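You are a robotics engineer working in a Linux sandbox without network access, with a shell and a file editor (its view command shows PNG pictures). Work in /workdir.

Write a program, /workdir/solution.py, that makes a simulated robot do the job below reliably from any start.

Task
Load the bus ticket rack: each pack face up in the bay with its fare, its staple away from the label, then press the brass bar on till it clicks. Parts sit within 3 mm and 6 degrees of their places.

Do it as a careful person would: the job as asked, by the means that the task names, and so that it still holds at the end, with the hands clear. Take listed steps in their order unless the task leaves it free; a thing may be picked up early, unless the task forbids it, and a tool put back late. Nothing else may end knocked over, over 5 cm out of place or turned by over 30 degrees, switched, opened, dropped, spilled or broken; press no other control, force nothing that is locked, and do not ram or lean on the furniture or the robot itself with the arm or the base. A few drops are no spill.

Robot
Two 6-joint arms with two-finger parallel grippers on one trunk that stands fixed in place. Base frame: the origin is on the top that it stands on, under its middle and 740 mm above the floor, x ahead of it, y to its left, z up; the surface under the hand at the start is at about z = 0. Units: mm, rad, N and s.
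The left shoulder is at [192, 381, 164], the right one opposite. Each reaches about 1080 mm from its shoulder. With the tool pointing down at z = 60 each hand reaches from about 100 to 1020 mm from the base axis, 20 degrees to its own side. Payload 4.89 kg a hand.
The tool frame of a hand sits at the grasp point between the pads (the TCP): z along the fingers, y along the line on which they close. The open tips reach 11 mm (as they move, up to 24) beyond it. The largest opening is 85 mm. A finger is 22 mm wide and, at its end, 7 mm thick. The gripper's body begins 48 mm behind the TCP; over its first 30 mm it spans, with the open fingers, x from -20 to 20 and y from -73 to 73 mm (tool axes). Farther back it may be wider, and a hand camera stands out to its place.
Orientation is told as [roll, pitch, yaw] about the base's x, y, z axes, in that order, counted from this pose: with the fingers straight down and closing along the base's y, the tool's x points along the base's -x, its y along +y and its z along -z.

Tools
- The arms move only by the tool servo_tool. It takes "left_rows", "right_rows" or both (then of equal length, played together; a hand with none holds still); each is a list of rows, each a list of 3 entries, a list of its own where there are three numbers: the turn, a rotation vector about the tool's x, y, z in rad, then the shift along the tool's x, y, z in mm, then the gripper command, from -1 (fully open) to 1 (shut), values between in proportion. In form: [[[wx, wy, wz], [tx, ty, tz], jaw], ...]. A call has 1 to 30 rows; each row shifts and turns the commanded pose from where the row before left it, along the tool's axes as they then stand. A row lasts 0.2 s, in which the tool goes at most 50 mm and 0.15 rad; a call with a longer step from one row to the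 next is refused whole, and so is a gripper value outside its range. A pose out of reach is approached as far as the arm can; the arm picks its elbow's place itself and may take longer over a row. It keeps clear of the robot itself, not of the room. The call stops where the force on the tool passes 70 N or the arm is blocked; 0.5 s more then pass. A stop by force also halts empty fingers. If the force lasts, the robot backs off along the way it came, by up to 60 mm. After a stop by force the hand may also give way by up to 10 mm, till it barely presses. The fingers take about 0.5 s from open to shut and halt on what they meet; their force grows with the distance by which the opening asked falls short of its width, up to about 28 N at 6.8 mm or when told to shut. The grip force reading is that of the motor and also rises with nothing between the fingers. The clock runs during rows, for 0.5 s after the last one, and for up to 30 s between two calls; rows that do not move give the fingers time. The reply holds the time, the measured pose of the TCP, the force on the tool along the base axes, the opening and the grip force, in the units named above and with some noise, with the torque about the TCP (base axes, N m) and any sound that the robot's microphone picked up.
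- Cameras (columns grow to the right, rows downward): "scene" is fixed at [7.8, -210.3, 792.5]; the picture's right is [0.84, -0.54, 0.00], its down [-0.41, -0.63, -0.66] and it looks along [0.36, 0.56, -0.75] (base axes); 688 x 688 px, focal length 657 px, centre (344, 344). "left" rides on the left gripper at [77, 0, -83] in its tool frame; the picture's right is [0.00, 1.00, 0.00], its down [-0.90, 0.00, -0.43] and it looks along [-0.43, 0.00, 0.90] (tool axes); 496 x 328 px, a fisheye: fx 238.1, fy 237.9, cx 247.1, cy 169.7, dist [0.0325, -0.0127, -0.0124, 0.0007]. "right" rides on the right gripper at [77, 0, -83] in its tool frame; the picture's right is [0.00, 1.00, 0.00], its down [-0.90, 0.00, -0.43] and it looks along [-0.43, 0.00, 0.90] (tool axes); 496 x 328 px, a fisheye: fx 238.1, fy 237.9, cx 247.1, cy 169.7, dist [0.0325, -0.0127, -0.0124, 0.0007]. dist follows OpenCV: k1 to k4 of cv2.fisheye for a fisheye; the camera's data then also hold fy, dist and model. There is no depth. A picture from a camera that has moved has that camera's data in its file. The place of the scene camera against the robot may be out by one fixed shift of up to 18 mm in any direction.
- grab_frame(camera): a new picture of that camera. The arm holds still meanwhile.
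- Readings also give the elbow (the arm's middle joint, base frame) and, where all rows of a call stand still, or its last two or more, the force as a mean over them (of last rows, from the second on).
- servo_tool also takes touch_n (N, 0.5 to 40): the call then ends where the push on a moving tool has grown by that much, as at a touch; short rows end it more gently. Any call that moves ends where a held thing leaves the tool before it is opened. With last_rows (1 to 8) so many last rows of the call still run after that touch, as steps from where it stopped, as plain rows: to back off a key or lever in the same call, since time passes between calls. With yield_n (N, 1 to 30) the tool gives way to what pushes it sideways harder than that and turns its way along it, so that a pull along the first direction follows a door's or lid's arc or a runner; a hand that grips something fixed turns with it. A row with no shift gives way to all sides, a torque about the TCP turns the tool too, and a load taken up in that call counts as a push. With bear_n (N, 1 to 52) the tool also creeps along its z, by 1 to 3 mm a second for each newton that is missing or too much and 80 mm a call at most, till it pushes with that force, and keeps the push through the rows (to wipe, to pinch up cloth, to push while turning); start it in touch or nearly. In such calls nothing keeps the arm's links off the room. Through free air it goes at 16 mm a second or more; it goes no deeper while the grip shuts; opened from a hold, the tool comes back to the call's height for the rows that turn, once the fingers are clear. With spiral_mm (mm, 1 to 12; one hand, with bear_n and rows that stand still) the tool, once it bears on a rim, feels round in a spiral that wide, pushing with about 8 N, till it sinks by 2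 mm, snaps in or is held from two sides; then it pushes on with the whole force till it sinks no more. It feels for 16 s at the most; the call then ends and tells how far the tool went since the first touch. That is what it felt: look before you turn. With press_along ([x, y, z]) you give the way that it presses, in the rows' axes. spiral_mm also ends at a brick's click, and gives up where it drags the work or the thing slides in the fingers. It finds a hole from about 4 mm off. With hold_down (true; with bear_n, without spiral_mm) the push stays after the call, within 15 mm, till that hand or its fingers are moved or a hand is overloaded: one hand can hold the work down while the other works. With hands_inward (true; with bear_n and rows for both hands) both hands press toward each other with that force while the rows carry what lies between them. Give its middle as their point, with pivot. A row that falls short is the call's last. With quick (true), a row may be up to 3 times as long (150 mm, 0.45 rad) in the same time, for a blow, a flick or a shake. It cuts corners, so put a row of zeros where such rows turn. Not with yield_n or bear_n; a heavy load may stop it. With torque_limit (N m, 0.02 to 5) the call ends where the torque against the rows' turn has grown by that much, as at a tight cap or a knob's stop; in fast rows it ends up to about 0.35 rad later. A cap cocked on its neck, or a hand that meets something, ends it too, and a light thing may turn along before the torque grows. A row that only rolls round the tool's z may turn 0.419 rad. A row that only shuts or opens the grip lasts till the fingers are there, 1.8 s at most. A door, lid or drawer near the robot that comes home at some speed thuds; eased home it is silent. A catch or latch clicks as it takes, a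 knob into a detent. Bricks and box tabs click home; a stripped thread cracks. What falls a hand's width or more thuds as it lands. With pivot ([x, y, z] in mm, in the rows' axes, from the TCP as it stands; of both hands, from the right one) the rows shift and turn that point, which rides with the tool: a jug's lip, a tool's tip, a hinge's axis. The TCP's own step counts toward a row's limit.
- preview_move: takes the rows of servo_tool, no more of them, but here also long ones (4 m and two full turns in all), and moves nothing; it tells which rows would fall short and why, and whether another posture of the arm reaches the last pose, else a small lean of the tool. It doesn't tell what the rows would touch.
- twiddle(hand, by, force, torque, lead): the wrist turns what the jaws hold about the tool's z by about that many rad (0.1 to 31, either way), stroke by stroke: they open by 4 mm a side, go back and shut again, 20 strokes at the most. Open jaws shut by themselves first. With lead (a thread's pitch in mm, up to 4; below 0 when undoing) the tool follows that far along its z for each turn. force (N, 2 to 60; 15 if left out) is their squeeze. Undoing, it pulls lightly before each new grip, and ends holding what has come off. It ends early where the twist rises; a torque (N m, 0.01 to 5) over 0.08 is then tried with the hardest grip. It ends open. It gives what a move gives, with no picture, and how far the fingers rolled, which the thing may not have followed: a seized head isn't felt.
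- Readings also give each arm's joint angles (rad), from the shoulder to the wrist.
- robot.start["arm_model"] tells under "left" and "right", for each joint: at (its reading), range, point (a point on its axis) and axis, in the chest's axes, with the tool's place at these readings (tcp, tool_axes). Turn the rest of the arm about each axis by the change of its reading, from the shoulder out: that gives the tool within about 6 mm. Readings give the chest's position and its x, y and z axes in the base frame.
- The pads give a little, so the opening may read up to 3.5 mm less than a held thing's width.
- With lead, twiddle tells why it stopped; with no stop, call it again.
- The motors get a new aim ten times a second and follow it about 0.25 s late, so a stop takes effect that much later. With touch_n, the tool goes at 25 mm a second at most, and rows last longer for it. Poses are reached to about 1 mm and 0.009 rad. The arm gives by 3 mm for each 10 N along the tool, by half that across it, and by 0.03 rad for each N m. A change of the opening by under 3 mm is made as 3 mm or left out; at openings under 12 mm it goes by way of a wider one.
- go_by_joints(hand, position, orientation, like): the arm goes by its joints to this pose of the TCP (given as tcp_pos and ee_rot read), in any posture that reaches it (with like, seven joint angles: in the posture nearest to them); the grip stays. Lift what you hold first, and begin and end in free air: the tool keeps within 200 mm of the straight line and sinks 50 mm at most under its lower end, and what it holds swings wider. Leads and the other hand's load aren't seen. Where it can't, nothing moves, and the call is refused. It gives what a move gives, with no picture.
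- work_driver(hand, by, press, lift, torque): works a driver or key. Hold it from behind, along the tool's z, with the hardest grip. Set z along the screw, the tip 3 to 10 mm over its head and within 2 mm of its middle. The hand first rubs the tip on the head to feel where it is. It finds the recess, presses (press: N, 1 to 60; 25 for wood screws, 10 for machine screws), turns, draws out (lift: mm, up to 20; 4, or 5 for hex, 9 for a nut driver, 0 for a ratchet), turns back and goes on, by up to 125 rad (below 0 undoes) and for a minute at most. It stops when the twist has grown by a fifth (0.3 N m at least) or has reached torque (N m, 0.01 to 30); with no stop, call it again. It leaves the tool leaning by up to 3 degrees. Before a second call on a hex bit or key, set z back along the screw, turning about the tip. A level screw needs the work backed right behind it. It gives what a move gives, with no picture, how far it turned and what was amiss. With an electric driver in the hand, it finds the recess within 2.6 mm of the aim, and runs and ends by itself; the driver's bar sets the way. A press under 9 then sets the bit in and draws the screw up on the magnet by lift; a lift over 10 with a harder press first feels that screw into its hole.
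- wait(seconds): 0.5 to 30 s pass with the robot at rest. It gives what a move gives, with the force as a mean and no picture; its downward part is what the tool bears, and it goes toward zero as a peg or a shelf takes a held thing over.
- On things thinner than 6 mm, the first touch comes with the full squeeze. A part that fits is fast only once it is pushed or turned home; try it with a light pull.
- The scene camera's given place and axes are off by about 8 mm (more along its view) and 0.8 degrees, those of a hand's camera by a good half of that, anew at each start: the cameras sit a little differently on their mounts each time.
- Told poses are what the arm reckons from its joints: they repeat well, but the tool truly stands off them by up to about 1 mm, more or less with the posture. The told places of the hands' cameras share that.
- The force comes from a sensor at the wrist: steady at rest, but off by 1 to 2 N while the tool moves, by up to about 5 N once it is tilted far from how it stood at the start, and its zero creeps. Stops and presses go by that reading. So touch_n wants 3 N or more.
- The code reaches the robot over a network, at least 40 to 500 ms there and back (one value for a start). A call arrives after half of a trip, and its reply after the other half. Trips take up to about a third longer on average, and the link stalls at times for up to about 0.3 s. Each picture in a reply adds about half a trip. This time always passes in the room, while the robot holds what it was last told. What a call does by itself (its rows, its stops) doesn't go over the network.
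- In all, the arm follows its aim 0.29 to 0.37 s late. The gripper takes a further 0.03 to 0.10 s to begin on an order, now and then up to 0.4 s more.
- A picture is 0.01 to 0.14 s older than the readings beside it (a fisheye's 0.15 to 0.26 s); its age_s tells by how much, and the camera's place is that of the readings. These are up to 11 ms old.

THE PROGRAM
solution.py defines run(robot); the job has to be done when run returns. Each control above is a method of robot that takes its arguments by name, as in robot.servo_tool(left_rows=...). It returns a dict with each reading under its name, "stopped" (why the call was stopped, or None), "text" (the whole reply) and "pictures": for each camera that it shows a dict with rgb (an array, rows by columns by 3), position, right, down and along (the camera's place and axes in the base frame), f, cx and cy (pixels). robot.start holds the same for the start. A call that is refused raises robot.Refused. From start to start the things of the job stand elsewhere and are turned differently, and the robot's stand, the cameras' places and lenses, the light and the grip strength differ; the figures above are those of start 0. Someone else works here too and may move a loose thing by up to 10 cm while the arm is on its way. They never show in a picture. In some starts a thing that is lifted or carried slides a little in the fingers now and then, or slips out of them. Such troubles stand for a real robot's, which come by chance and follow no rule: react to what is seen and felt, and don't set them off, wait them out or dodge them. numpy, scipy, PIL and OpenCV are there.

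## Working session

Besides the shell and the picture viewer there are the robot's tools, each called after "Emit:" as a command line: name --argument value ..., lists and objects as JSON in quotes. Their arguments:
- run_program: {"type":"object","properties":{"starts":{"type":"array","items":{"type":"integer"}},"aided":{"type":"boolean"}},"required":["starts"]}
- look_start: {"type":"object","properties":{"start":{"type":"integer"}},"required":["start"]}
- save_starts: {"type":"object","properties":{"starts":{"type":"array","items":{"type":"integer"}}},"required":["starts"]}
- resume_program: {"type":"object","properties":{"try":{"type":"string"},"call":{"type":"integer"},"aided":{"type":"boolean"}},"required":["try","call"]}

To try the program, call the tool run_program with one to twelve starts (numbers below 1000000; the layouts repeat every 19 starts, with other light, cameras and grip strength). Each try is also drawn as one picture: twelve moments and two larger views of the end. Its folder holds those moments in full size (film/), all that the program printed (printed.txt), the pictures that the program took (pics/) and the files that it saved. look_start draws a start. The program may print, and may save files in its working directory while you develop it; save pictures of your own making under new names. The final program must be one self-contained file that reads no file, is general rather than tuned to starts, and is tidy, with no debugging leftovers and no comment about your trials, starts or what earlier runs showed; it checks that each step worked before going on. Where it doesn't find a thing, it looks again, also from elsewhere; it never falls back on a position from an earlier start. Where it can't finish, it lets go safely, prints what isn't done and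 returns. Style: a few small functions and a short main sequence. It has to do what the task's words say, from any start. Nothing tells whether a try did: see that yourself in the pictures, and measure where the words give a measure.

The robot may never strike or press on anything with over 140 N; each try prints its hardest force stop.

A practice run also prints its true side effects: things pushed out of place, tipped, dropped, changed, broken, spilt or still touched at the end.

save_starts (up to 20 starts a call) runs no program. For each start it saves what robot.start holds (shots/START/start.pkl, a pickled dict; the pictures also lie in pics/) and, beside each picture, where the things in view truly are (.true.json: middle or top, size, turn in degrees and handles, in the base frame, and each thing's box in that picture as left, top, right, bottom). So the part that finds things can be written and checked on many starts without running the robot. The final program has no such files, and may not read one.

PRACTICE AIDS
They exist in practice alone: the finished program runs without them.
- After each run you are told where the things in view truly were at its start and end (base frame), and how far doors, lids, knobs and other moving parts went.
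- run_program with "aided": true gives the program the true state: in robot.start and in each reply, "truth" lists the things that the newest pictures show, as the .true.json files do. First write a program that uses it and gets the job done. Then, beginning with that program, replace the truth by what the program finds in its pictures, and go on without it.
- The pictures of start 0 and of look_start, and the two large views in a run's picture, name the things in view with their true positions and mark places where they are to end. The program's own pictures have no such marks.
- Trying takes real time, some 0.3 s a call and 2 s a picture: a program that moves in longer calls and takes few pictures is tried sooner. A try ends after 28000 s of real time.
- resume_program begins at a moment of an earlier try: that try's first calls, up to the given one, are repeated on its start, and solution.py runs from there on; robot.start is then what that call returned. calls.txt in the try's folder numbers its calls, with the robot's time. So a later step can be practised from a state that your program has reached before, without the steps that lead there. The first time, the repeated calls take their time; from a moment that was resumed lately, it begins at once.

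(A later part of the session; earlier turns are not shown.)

Emit:
run_program --starts '[54,55,56]' --aided true

```text
start 54: the program ran to its end; ended at 960 s after 617 calls; force stops 0; side effects: none; picture: runs/015_start54/film.png
truly, at the start (base frame, mm): ticket rack middle [382.0, 194.0, 23.0], turned -88.0 degrees; cream ticket pack middle [273.0, 192.0, 7.0], turned 100.0 degrees; yellow ticket pack middle [172.0, 340.0, 7.0], turned -7.0 degrees; purple ticket pack middle [159.0, 27.0, 7.0], turned -40.0 degrees; orange ticket pack middle [462.0, 452.0, 7.0], turned -161.0 degrees; green ticket pack middle [190.0, 123.0, 7.0], turned -154.0 degrees; blue ticket pack middle [190.0, 218.0, 7.0], turned -88.0 degrees; keeper bar middle [491.0, 225.0, 11.0], turned 94.0 degrees; letter r block middle [325.0, -112.0, 12.0], turned -101.0 degrees; leaflet middle [646.0, 191.0, 133.0], turned -89.0 degrees; letter u block middle [260.0, -112.0, 12.0], turned -83.0 degrees; letter j block middle [390.0, -175.0, 12.0], turned -93.0 degrees; letter l block middle [325.0, -175.0, 12.0], turned -96.0 degrees; letter k block middle [455.0, -175.0, 12.0], turned -95.0 degrees; letter u block middle [260.0, -175.0, 12.0], turned -101.0 degrees
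truly, at the end (base frame, mm): ticket rack middle [364.0, 194.0, 23.0], turned -89.0 degrees; cream ticket pack middle [370.0, 319.0, 27.0], turned -89.0 degrees; yellow ticket pack middle [371.0, 269.0, 27.0], turned -89.0 degrees; purple ticket pack middle [372.0, 219.0, 27.0], turned -89.0 degrees; orange ticket pack middle [373.0, 169.0, 27.0], turned -89.0 degrees; green ticket pack middle [373.0, 119.0, 27.0], turned -89.0 degrees; blue ticket pack middle [374.0, 69.0, 27.0], turned -89.0 degrees; keeper bar middle [426.0, 190.0, 11.0], turned 90.0 degrees; leaflet middle [646.0, 191.0, 133.0], turned -89.0 degrees; letter r block middle [325.0, -112.0, 12.0], turned -101.0 degrees; letter k block middle [455.0, -175.0, 12.0], turned -95.0 degrees; letter j block middle [390.0, -175.0, 12.0], turned -93.0 degrees

start 55: the program ran to its end; ended at 1002 s after 619 calls; force stops 0; side effects: none; picture: runs/015_start55/film.png
truly, at the start (base frame, mm): ticket rack middle [363.0, 201.0, 23.0], turned -80.0 degrees; cream ticket pack middle [133.0, 3.0, 7.0], turned -99.0 degrees; yellow ticket pack middle [322.0, 516.0, 7.0], turned 59.0 degrees; purple ticket pack middle [230.0, 114.0, 7.0], turned 176.0 degrees; orange ticket pack middle [187.0, 379.0, 7.0], turned 34.0 degrees; green ticket pack middle [105.0, 123.0, 7.0], turned 11.0 degrees; blue ticket pack middle [231.0, 225.0, 7.0], turned -153.0 degrees; keeper bar middle [472.0, 260.0, 11.0], turned -89.0 degrees; leaflet middle [622.0, 134.0, 133.0], turned -86.0 degrees; letter r block middle [325.0, -112.0, 12.0], turned -101.0 degrees; letter u block middle [260.0, -112.0, 12.0], turned -83.0 degrees; letter j block middle [390.0, -175.0, 12.0], turned -93.0 degrees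; letter l block middle [325.0, -175.0, 12.0], turned -96.0 degrees; letter k block middle [455.0, -175.0, 12.0], turned -95.0 degrees; letter u block middle [260.0, -175.0, 12.0], turned -101.0 degrees
truly, at the end (base frame, mm): ticket rack middle [340.0, 196.0, 23.0], turned -79.0 degrees; cream ticket pack middle [324.0, 320.0, 27.0], turned -79.0 degrees; yellow ticket pack middle [333.0, 272.0, 27.0], turned -79.0 degrees; purple ticket pack middle [343.0, 223.0, 27.0], turned -79.0 degrees; orange ticket pack middle [352.0, 174.0, 27.0], turned -79.0 degrees; green ticket pack middle [362.0, 125.0, 27.0], turned -79.0 degrees; blue ticket pack middle [371.0, 76.0, 27.0], turned -79.0 degrees; keeper bar middle [399.0, 213.0, 11.0], turned -78.0 degrees; leaflet middle [622.0, 134.0, 133.0], turned -86.0 degrees; leaflet middle [639.0, -330.0, 133.0], turned -90.0 degrees; type chase middle [375.0, -330.0, 8.0], turned -90.0 degrees; letter k block middle [455.0, -175.0, 12.0], turned -95.0 degrees; letter j block middle [390.0, -175.0, 12.0], turned -93.0 degrees; letter r block middle [325.0, -112.0, 12.0], turned -101.0 degrees; letter l block middle [325.0, -175.0, 12.0], turned -96.0 degrees; letter u block middle [260.0, -112.0, 12.0], turned -83.0 degrees

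start 56: the program ran to its end; ended at 783 s after 587 calls; force stops 0; side effects: none; picture: runs/015_start56/film.png
truly, at the start (base frame, mm): ticket rack middle [391.0, 241.0, 23.0], turned -93.0 degrees; cream ticket pack middle [167.0, 207.0, 7.0], turned 43.0 degrees; yellow ticket pack middle [273.0, 553.0, 7.0], turned -160.0 degrees; purple ticket pack middle [432.0, 14.0, 7.0], turned -79.0 degrees; orange ticket pack middle [272.0, 345.0, 7.0], turned -129.0 degrees; green ticket pack middle [210.0, 92.0, 7.0], turned -7.0 degrees; blue ticket pack middle [314.0, -54.0, 7.0], turned -116.0 degrees; keeper bar middle [480.0, 230.0, 11.0], turned -88.0 degrees; letter k block middle [455.0, -175.0, 12.0], turned -95.0 degrees; letter r block middle [325.0, -112.0, 12.0], turned -101.0 degrees; letter j block middle [390.0, -175.0, 12.0], turned -93.0 degrees; leaflet middle [619.0, 312.0, 133.0], turned -93.0 degrees; letter l block middle [325.0, -175.0, 12.0], turned -96.0 degrees; letter u block middle [260.0, -112.0, 12.0], turned -83.0 degrees; letter u block middle [260.0, -175.0, 12.0], turned -101.0 degrees; leaflet middle [639.0, -330.0, 133.0], turned -90.0 degrees
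truly, at the end (base frame, mm): ticket rack middle [367.0, 242.0, 23.0], turned -91.0 degrees; cream ticket pack middle [377.0, 367.0, 27.0], turned -91.0 degrees; yellow ticket pack middle [376.0, 317.0, 27.0], turned -91.0 degrees; purple ticket pack middle [376.0, 268.0, 27.0], turned -91.0 degrees; orange ticket pack middle [375.0, 217.0, 27.0], turned -91.0 degrees; green ticket pack middle [374.0, 168.0, 27.0], turned -91.0 degrees; blue ticket pack middle [373.0, 118.0, 27.0], turned -91.0 degrees; keeper bar middle [430.0, 248.0, 11.0], turned -91.0 degrees; leaflet middle [620.0, 312.0, 133.0], turned -92.0 degrees; leaflet middle [639.0, -330.0, 133.0], turned -90.0 degrees; type chase middle [375.0, -330.0, 8.0], turned -90.0 degrees; letter k block middle [455.0, -175.0, 12.0], turned -95.0 degrees; letter j block middle [390.0, -175.0, 12.0], turned -93.0 degrees; letter l block middle [325.0, -175.0, 12.0], turned -96.0 degrees; letter r block middle [325.0, -112.0, 12.0], turned -101.0 degrees; letter u block middle [260.0, -175.0, 12.0], turned -101.0 degrees
```

```bash
cd /workdir && ls && wc -l head.py vis.py motion.py job.py
```

```text
__pycache__
aided1.py
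aided_tail.py
ba.npy
ba.py
bak
devtail.py
ds.py
dv.py
head.py
job.py
lib.py
mk.sh
mot.py
motion.py
odd.py
odd2.sh
pics
runs
shots
solution.py
start0
t.py
t1.py
t10.py
t11.py
t2.py
t3.py
t4.py
t5.py
t6.py
t7.py
t8.py
t9.py
v
vis.py
x_bar.py
x_drop.py
x_green.py
   80 head.py
  239 vis.py
  128 motion.py
  460 job.py
  907 total
```

```bash
cd /workdir && cat head.py vis.py
```

```text
"""Loads the bus ticket rack: six packs into their bays, then the brass bar onto its posts."""
from itertools import product

import cv2
import numpy as np
from scipy.optimize import least_squares, minimize
from scipy.spatial.transform import Rotation

# A pose is (x, y, z, yaw, pitch, roll) in mm and rad. A pack's x points to its staple,
# the rack's x away from its label, the bar's x across it.
FARES = ("cream", "yellow", "purple", "orange", "green", "blue")
HUES = {"yellow": (78, 0.45), "purple": (-66, 0.2), "orange": (49, 0.58), "green": (156, 0.25),
        "blue": (-140, 0.25), "brass": (68, 0.4), "wood": (35, 0.18)}
PACK = np.array([32.0, 16.0, 7.0])
RACK = np.array([51.7, 174.0, 12.0])
BAR = np.array([7.0, 169.0, 2.5])
HUBS = ((240, 170), (310, 170))
RACK_Z, KNOB_Z, HOVER, CARRY_Z, PARK_Z, FRONT = 24.0, 28.8, 68.0, 84.0, 250.0, 515.0
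BEARINGS = {"left": (2.4, 0.2), "right": (0.0, 1.0)}
SURVEYS = ([(330, 520, -np.pi / 2), (330, 330, -np.pi / 2), (260, 200, -np.pi / 2), (330, 20, -np.pi / 2)],
           [(300, -20, np.pi / 2), (300, 130, np.pi / 2), (310, 280, np.pi / 2), (330, 410, np.pi / 2)],
           [(260, 20, 0), (260, 230, 0), (420, 420, 0), (420, 220, 0), (420, 20, 0)])
RACK_STANDS = ((-40, 0, 140, np.pi), (0, 0, 86, np.pi / 2), (20, 0, 140, 0), (15, 100, 58, 0), (15, -100, 58, 0))
BAR_STANDS, BAR_SPOTS = ((40, 160), (-60, 130), (0, 110)), ((230, 150, 0, np.pi), (180, 150, 0, 0))
LEANS, QUARTER_TURN = (0.0, -0.35, 0.35, 0.6, 0.87), 1.4
NUDGES = ((0, 0), (0, 0), (0.8, 0), (-0.8, 0), (0, 0.8), (0, -0.8))
TOOL_AXES = np.array([-1, 1, -1])


def wrap(angle, period=2 * np.pi):
    return (angle + period / 2) % period - period / 2


def unit(angle):
    return np.array([np.cos(angle), np.sin(angle)])


def ramp(value, low, high):
    return np.clip((value - low) / (high - low), 0, 1)


def pose_of(x=0.0, y=0.0, z=0.0, yaw=0.0, pitch=0.0, roll=0.0):
    return np.array([x, y, z, yaw, pitch, roll], float)


def axes(pose):
    return Rotation.from_euler("ZYX", pose[3:]).as_matrix()


def placed(points, pose):
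    return np.asarray(points) @ axes(pose).T + pose[:3]


def compose(outer, inner):
    return np.r_[placed(inner[:3], outer), Rotation.from_matrix(axes(outer) @ axes(inner)).as_euler("ZYX")]


def relative(pose, origin):
    back = axes(origin).T
    return np.r_[back @ (pose - origin)[:3], Rotation.from_matrix(back @ axes(pose)).as_euler("ZYX")]


def grid(xs, ys, z):
    x, y = np.meshgrid(xs, ys, indexing="ij")
    return np.dstack([x, y, np.full(x.shape, z)])


def box(half, x=0.0, z=0.0):
    """A box as the corners of slices short enough to stay convex in a fisheye's picture."""
    cuts = np.linspace(-half[1], half[1], int(half[1] / 30) + 2)
    return np.array([list(product((x - half[0], x + half[0]), ends, (z - half[2], z + half[2]))) for ends in zip(cuts, cuts[1:])])


def best(fits):
    """Of pairs of a pose and its score, the one that scores highest."""
    return max(fits, key=lambda fit: fit[1])


PACK_SHAPE, LABEL_SHAPE = box(PACK), box((12.5, 157.5, 0), x=-38.7)
BAR_SHAPE = np.vstack([box(BAR)] + [placed(box((3.4, 8.3, 8.5), z=11), pose_of(yaw=yaw)) for yaw in np.arange(4) * np.pi / 4])


class View:
    """A hand camera's picture. The mount is the camera's own shift and turn, shared by its views."""

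    def __init__(self, picture, mount, tool, opening):
        self.data, self.mount, self.tool, self.opening = picture, mount, tool, opening
        self.rgb = picture["rgb"].astype(np.float32)
        self.turn = Rotation.from_matrix(np.column_stack([picture[k] for k in ("right", "down", "along")]))
        self.grey = self.rgb.sum(2)
        self.soft = cv2.GaussianBlur(self.rgb, (0, 0), 0.8)
        chroma = -np.diff(np.log(self.soft + 12), axis=2)
        lit = chroma[(self.soft.max(2) > 50) & (self.soft.max(2) < 235)]
        table = np.array([-0.01, 0.11])
        for radius in (0.15, 0.08, 0.05):
            near = lit[np.linalg.norm(lit - table, axis=1) < radius]
            table = np.median(near, axis=0) if len(near) else table
        self.chroma = (chroma - table).astype(np.float32)
        self.hidden = self.label = np.zeros(self.grey.shape, np.float32)

    def hide(self, things):
        """Marks what these things (pose, shape) hide, so that no edge is looked for there."""
        self.hidden = cv2.dilate(sum((self.covered(*thing) for thing in things), 0 * self.hidden), np.ones((9, 9)))

    def eye(self):
        return np.array(self.data["position"]) + self.turn.apply(self.mount[:3])

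    def project(self, points):
        ray = (points - self.eye()) @ (self.turn * Rotation.from_rotvec(self.mount[3:])).as_matrix()
        off = np.hypot(ray[..., 0], ray[..., 1]) + 1e-9
        angle = np.arctan2(off, ray[..., 2])
        scale = angle * np.polyval([*self.data["dist"][::-1], 1], np.minimum(angle, 1.2) ** 2) / off
        return ray[..., :2] * scale[..., None] * [self.data["f"], self.data["fy"]] + [self.data["cx"], self.data["cy"]]

    def sees(self, points):
        """Which points lie within the picture and not behind a finger."""
        pixels = self.project(points)
        inside = np.all((pixels > 4) & (pixels < np.array(self.rgb.shape[1::-1]) - 5), axis=-1)
        inside &= np.linalg.norm(pixels - [self.data["cx"], self.data["cy"]], axis=-1) < self.data["f"]
        eye = relative(pose_of(*self.eye()), self.tool)[:3]
        ray = (points - self.eye()) @ axes(self.tool)
        for x in (-13, 0, 13):
            share = (x - eye[0]) / np.maximum(ray[..., 0], 1e-6)
            height = eye[2] + share * ray[..., 2]
            over_tips = height + tip_reach(self.opening)
            aside = np.abs(eye[1] + share * ray[..., 1]) - self.opening / 2
            finger = (over_tips > -1.5) & (aside > -1) & (aside < np.maximum(14, 1.2 * over_tips - 10))
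            inside &= (share > 1) | ~finger & (height < 42)
        return inside

    def facing(self, pose):
        """The cosine of the angle at which a pack's face is seen."""
        return np.cos(np.arctan2(np.hypot(*(eye := relative(pose_of(*self.eye()), pose))[:2]), eye[2] - PACK[2]))

    def covered(self, pose, shape):
        """The pixels that a shape covers at this pose."""
        mask = np.zeros(self.grey.shape, np.uint8)
        for corners in np.int32(8 * self.project(placed(shape, pose))):
            cv2.fillConvexPoly(mask, cv2.convexHull(corners), 1, shift=3)
        return mask

    def sample(self, image, pixels):
        flat = pixels.reshape(len(pixels), -1, 2).astype(np.float32)
        values = cv2.remap(image, flat, None, cv2.INTER_CUBIC, borderMode=cv2.BORDER_REPLICATE)
        return values.reshape(pixels.shape[:-1] + image.shape[2:])

    def face(self, pose):
        """The ink on the upper face of a pack at this pose, whatever the shadows on it."""
        level = np.log(self.sample(self.grey, self.project(placed(FACE, pose))).clip(0) + 30)
        return cv2.morphologyEx(level, cv2.MORPH_BLACKHAT, np.ones((9, 9), np.uint8))

    def likeness(self, colour):
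        """How well each pixel shows the colour, from 0 to 1."""
        red, yellow = np.moveaxis(self.chroma, 2, 0)
        strength = np.hypot(red, yellow)
        if colour == "cream":
            level = self.soft[..., 1]
            ink = cv2.morphologyEx(level, cv2.MORPH_BLACKHAT, np.ones((5, 5)))
            inked = ramp(cv2.morphologyEx(ink, cv2.MORPH_CLOSE, np.ones((15, 15))), 5, 12)
            glare, shade = inked * ramp(self.soft.min(2), 160, 210), ramp(level, 130, 60)
            warm = ramp(red + 0.1 * glare - 0.05 * shade, 0.035, 0.065) * ramp(yellow + 0.12 * glare, -0.05, -0.01)
            return np.minimum(warm * ramp(strength - 0.08 * shade, 0.32, 0.25) * ramp(level, 35, 55), 1 - 0.6 * self.label)
        hue, least = HUES[colour]
        least = least * np.interp(self.soft.max(2), [110, 190, 245], [1.3, 1.0, 0.5])
        astray = np.abs(wrap(np.degrees(np.arctan2(yellow, red)) - hue, 360))
        spread = 8 if 40 < hue < 90 else 20
        return ramp(strength, 0.75 * least, 1.15 * least) * ramp(astray, 2 * spread, spread)


def tip_reach(opening):
    return np.interp(opening, [0, 18, 32, 44, 64, 85], [24.1, 24.3, 23.3, 21.8, 17.8, 11.0])


def survey(views, colour, z):
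    """The colour's likeness over the table as seen from above, in cells of 2 mm."""
    points = grid(np.arange(0, 640, 2.0), np.arange(-280, 720, 2.0), z)
    total, weight = 0.0, 1e-6
    for view in views:
        ray = view.eye() - points
        steep = view.sees(points) * (ray[..., 2] / np.linalg.norm(ray, axis=2)) ** 6
        total = total + steep * view.sample(view.likeness(colour), view.project(points))
        weight = weight + steep
    return points, (total / weight).astype(np.float32)


def search(views, colour, half, z, decoys=(), near=None):
    """The best place for a flat oblong of that colour and half size, and how well it matches."""
    points, chart = survey(views, colour, z)
    span = np.arange(-max(half[:2]) - 14, max(half[:2]) + 15, 2.0)
    cells = grid(span, span, 0.0)
    allowed = (points[..., 0] < FRONT + 10) & (points[..., 1] < 630)
    if near is not None:
        allowed &= np.linalg.norm(points[..., :2] - near[:2], axis=2) < 130
    for decoy in decoys:
        allowed &= np.linalg.norm(points[..., :2] - decoy[:2], axis=2) > 25
    fits = []
    for yaw in np.arange(-np.pi / 2, np.pi / 2, 4 / max(half)):
        beyond = (np.abs(cells @ axes(pose_of(yaw=yaw))) - half)[..., :2].max(2)
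        core, ring = ramp(beyond, 1, -1), (beyond > 2) & (beyond < 10)
        match = cv2.filter2D(chart, -1, core / core.sum() - ring / ring.sum(), borderType=cv2.BORDER_CONSTANT) * allowed
        at = np.unravel_index(match.argmax(), match.shape)
        fits.append((pose_of(*points[at], yaw), match[at]))
    return best(fits)


def outline(xs, ys, z, contrast, wall=np.inf):
    """Points along an oblong's sides: place, outward normal, colour step and how far its wall may show."""
    spread = lambda low, high: np.linspace(low + 2.5, high - 2.5, max(6, int((high - low) / 6)))
    rows = [(x, y, z, 0, way, 0) for x in spread(*xs) for y, way in zip(ys, (-1, 1))]
    rows += [(x, y, z, way, 0, 0) for y in spread(*ys) for x, way in zip(xs, (-1, 1))]
    return np.array([(*row, *contrast, wall) for row in rows])


RACK_EDGES = np.vstack(
    [outline((-49, -28.45), (-155.4, 155.4), 0, (0.33, 0.33, 0.33)), outline((-51.7, 51.7), (-174, 174), 0, (1, -1, 0), -0.5)]
    + [outline((-25, 40.5), (y - 16.75, y + 16.75), 0, (-0.33, -0.33, -0.33), -2) for y in range(-125, 126, 50)])
BAR_EDGES = outline((-7, 7), (-169, 169), 2.5, (0.5, 0.5, -1))


def find_edges(view, edges, pose, reach):
    """Looks across each edge for its step; gives the edges found, where they show, their normals, and those looked for."""
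    points, outward = placed(edges[:, :3], pose), edges[:, 3:6] @ axes(pose).T
    pixels = view.project(points)
    along = view.project(points + np.cross(outward, axes(pose)[:, 2])) - pixels
    along /= np.linalg.norm(along, axis=1, keepdims=True)
    across = along[:, ::-1] * [1, -1]
    across *= np.sign(np.sum((view.project(points + outward) - pixels) * across, axis=1))[:, None]
    wall = np.sum((view.project(points - [0, 0, 4]) - pixels) * across, axis=1)
    steps = np.arange(-reach - 1, reach + 1.1, 0.25)
    taps = steps[:, None, None] * across[:, None, None] + np.arange(-2, 3)[:, None] * along[:, None, None]
    profile = np.einsum("nstc,nc->ns", view.sample(view.rgb, pixels[:, None, None] + taps), edges[:, 6:9]) / 5
    drop = profile[:, :-6] - profile[:, 6:]
    at = drop[:, 1:-1].argmax(1)
    before, peak, after = (drop[np.arange(len(at)), at + k] for k in range(3))
    offset = steps[at + 4] + 0.25 * np.clip((before - after) / (2 * (before - 2 * peak + after) - 1e-9), -1, 1)
    wanted = view.sees(points) & (wall < edges[:, 9]) & (view.sample(view.hidden, pixels) < 0.1)
    found = wanted & (peak > np.maximum(5, np.maximum(before, after) - 1e-6))
    return edges[found], (pixels + offset[:, None] * across)[found], across[found], edges[wanted]


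def fit_edges(views, edges, pose, free=(0, 1, 3), reaches=(8, 5, 3, 2), calibrate=False):
    """Refines the free parts of a pose, and the mount if asked; also gives the share of sides or ends that agree, whichever is less."""
    pose, free, mount = pose.copy(), list(free), views[0].mount
    scale = np.array([1, 1, 1, 0.01, 0.01, 0.01])

    def misses(change):
        pose[free] = first[free] + change[:len(free)] * scale[free]
        if calibrate:
            mount[:] = change[-6:] * scale
        return np.concatenate([np.sum((seen - view.project(placed(found[:, :3], pose))) * across, axis=1)
                               for view, (found, seen, across, _) in zip(views, matches)] + [0.05 * change])

    first = pose.copy()
    change = np.r_[np.zeros(len(free)), mount / scale] if calibrate else np.zeros(len(free))
    for reach in reaches:
        matches = [find_edges(view, edges, pose, reach) for view in views]
        change = least_squares(misses, change, loss="cauchy", f_scale=reach / 5).x
        agree = np.abs(misses(change)[:-len(change)]) < 1
    found, wanted = (np.abs(np.vstack([match[part] for match in matches])[:, 3:5]) for part in (0, 3))
    sides, ends = found[agree].sum(0) / np.maximum(wanted.sum(0), (30, 1))
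    return pose, min(sides, ends) if wanted[:, 1].sum() > 14 else sides


FACE = grid(np.arange(-31, 31.1, 0.5), np.arange(-15, 15.1, 0.5), PACK[2])


def ticket_print():
    """The ink on a pack's face: staple, lines of text, fare, frame and the boxes down both sides."""
    blocks = [(28.3, 29.7, -6, 6, 0.45), (20.3, 24.6, -13, 13, 0.45), (13.3, 15.7, -12.8, 12.8, 0.5), (-1.1, 1.9, -7.2, 7.2, 0.5),
              (-21.4, -7.9, -7, -4.7, 1), (-21.2, -12.4, -2, 0.1, 1), (-21.4, -8.4, 1.6, 7.4, 0.6),
              (17.7, 18.2, -14.5, 14.5, 0.7), (-30.55, -30.05, -14.5, 14.5, 0.7)]
    for side in (-1, 1):
        strips = [(-30.3, 18, 14.5, 0.25, 0.7), (-30.3, 10.7, 8.8, 0.25, 0.45)]
        for rule in np.linspace(-24.44, 10.7, 7):
            strips += [(rule - 0.25, rule + 0.25, 11.65, 2.85, 0.4), (rule - 4, rule - 1.8, 11.7, 0.9, 0.45)]
        blocks += [(x0, x1, side * y - half, side * y + half, ink) for x0, x1, y, half, ink in strips]
    cover = lambda value, low, high: np.clip(2 * (np.minimum(high, value + 0.25) - np.maximum(low, value - 0.25)), 0, 1)
    return sum(ink * cover(FACE[..., 0] - 0.25, x0, x1) * cover(FACE[..., 1], y0, y1) for x0, x1, y0, y1, ink in blocks)


def climb(score, pose, shape, free, stride):
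    """The pose nearby with the best score, and that score. The free parts are in the thing's own axes."""
    size = np.abs(shape).max((0, 1))
    scale = np.r_[1, 1, 1, 1.3 / np.sqrt(size @ size - size[::-1] ** 2)]

    def moved(change):
        step = np.zeros(6)
        step[list(free)] = change
        return compose(pose, step * scale)

    simplex = stride * np.eye(len(free) + 1, len(free), -1)
    peak = minimize(lambda change: -score(moved(change)), simplex[0], method="Nelder-Mead",
                    options={"initial_simplex": simplex, "xatol": stride / 15, "fatol": np.inf})
    return moved(peak.x), -peak.fun


def fit_shape(views, colour, shape, pose, free=range(6)):
    """Lays a shape's silhouette over the colour; gives the pose and the net count of pixels explained."""
    gains = [(view.likeness(colour) - 0.5).astype(np.float32) for view in views]

    def gain(pose):
        masks = [view.covered(pose, shape) for view in views]
        return sum(cv2.mean(g, mask)[0] * cv2.countNonZero(mask) for g, mask in zip(gains, masks))

    for stride in (5, 2):
        pose, score = climb(gain, pose, shape, free, stride)
    return pose, score


def fit_print(view, pose, free=(0, 1, 3), blurs=(3, 1.5, 0.8)):
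    """Lays the print over a pack's upper face; gives the pose and the correlation."""
    def soften(image):
        image = cv2.GaussianBlur(image, (0, 0), blur).ravel()
        return (image - image.mean()) / (np.linalg.norm(image - image.mean()) + 1e-9)

    for blur in blurs:
        wanted = soften(ticket_print())
        pose, match = climb(lambda pose: soften(view.face(pose)) @ wanted, pose, PACK_SHAPE, free, blur / 2)
    return pose, match
```

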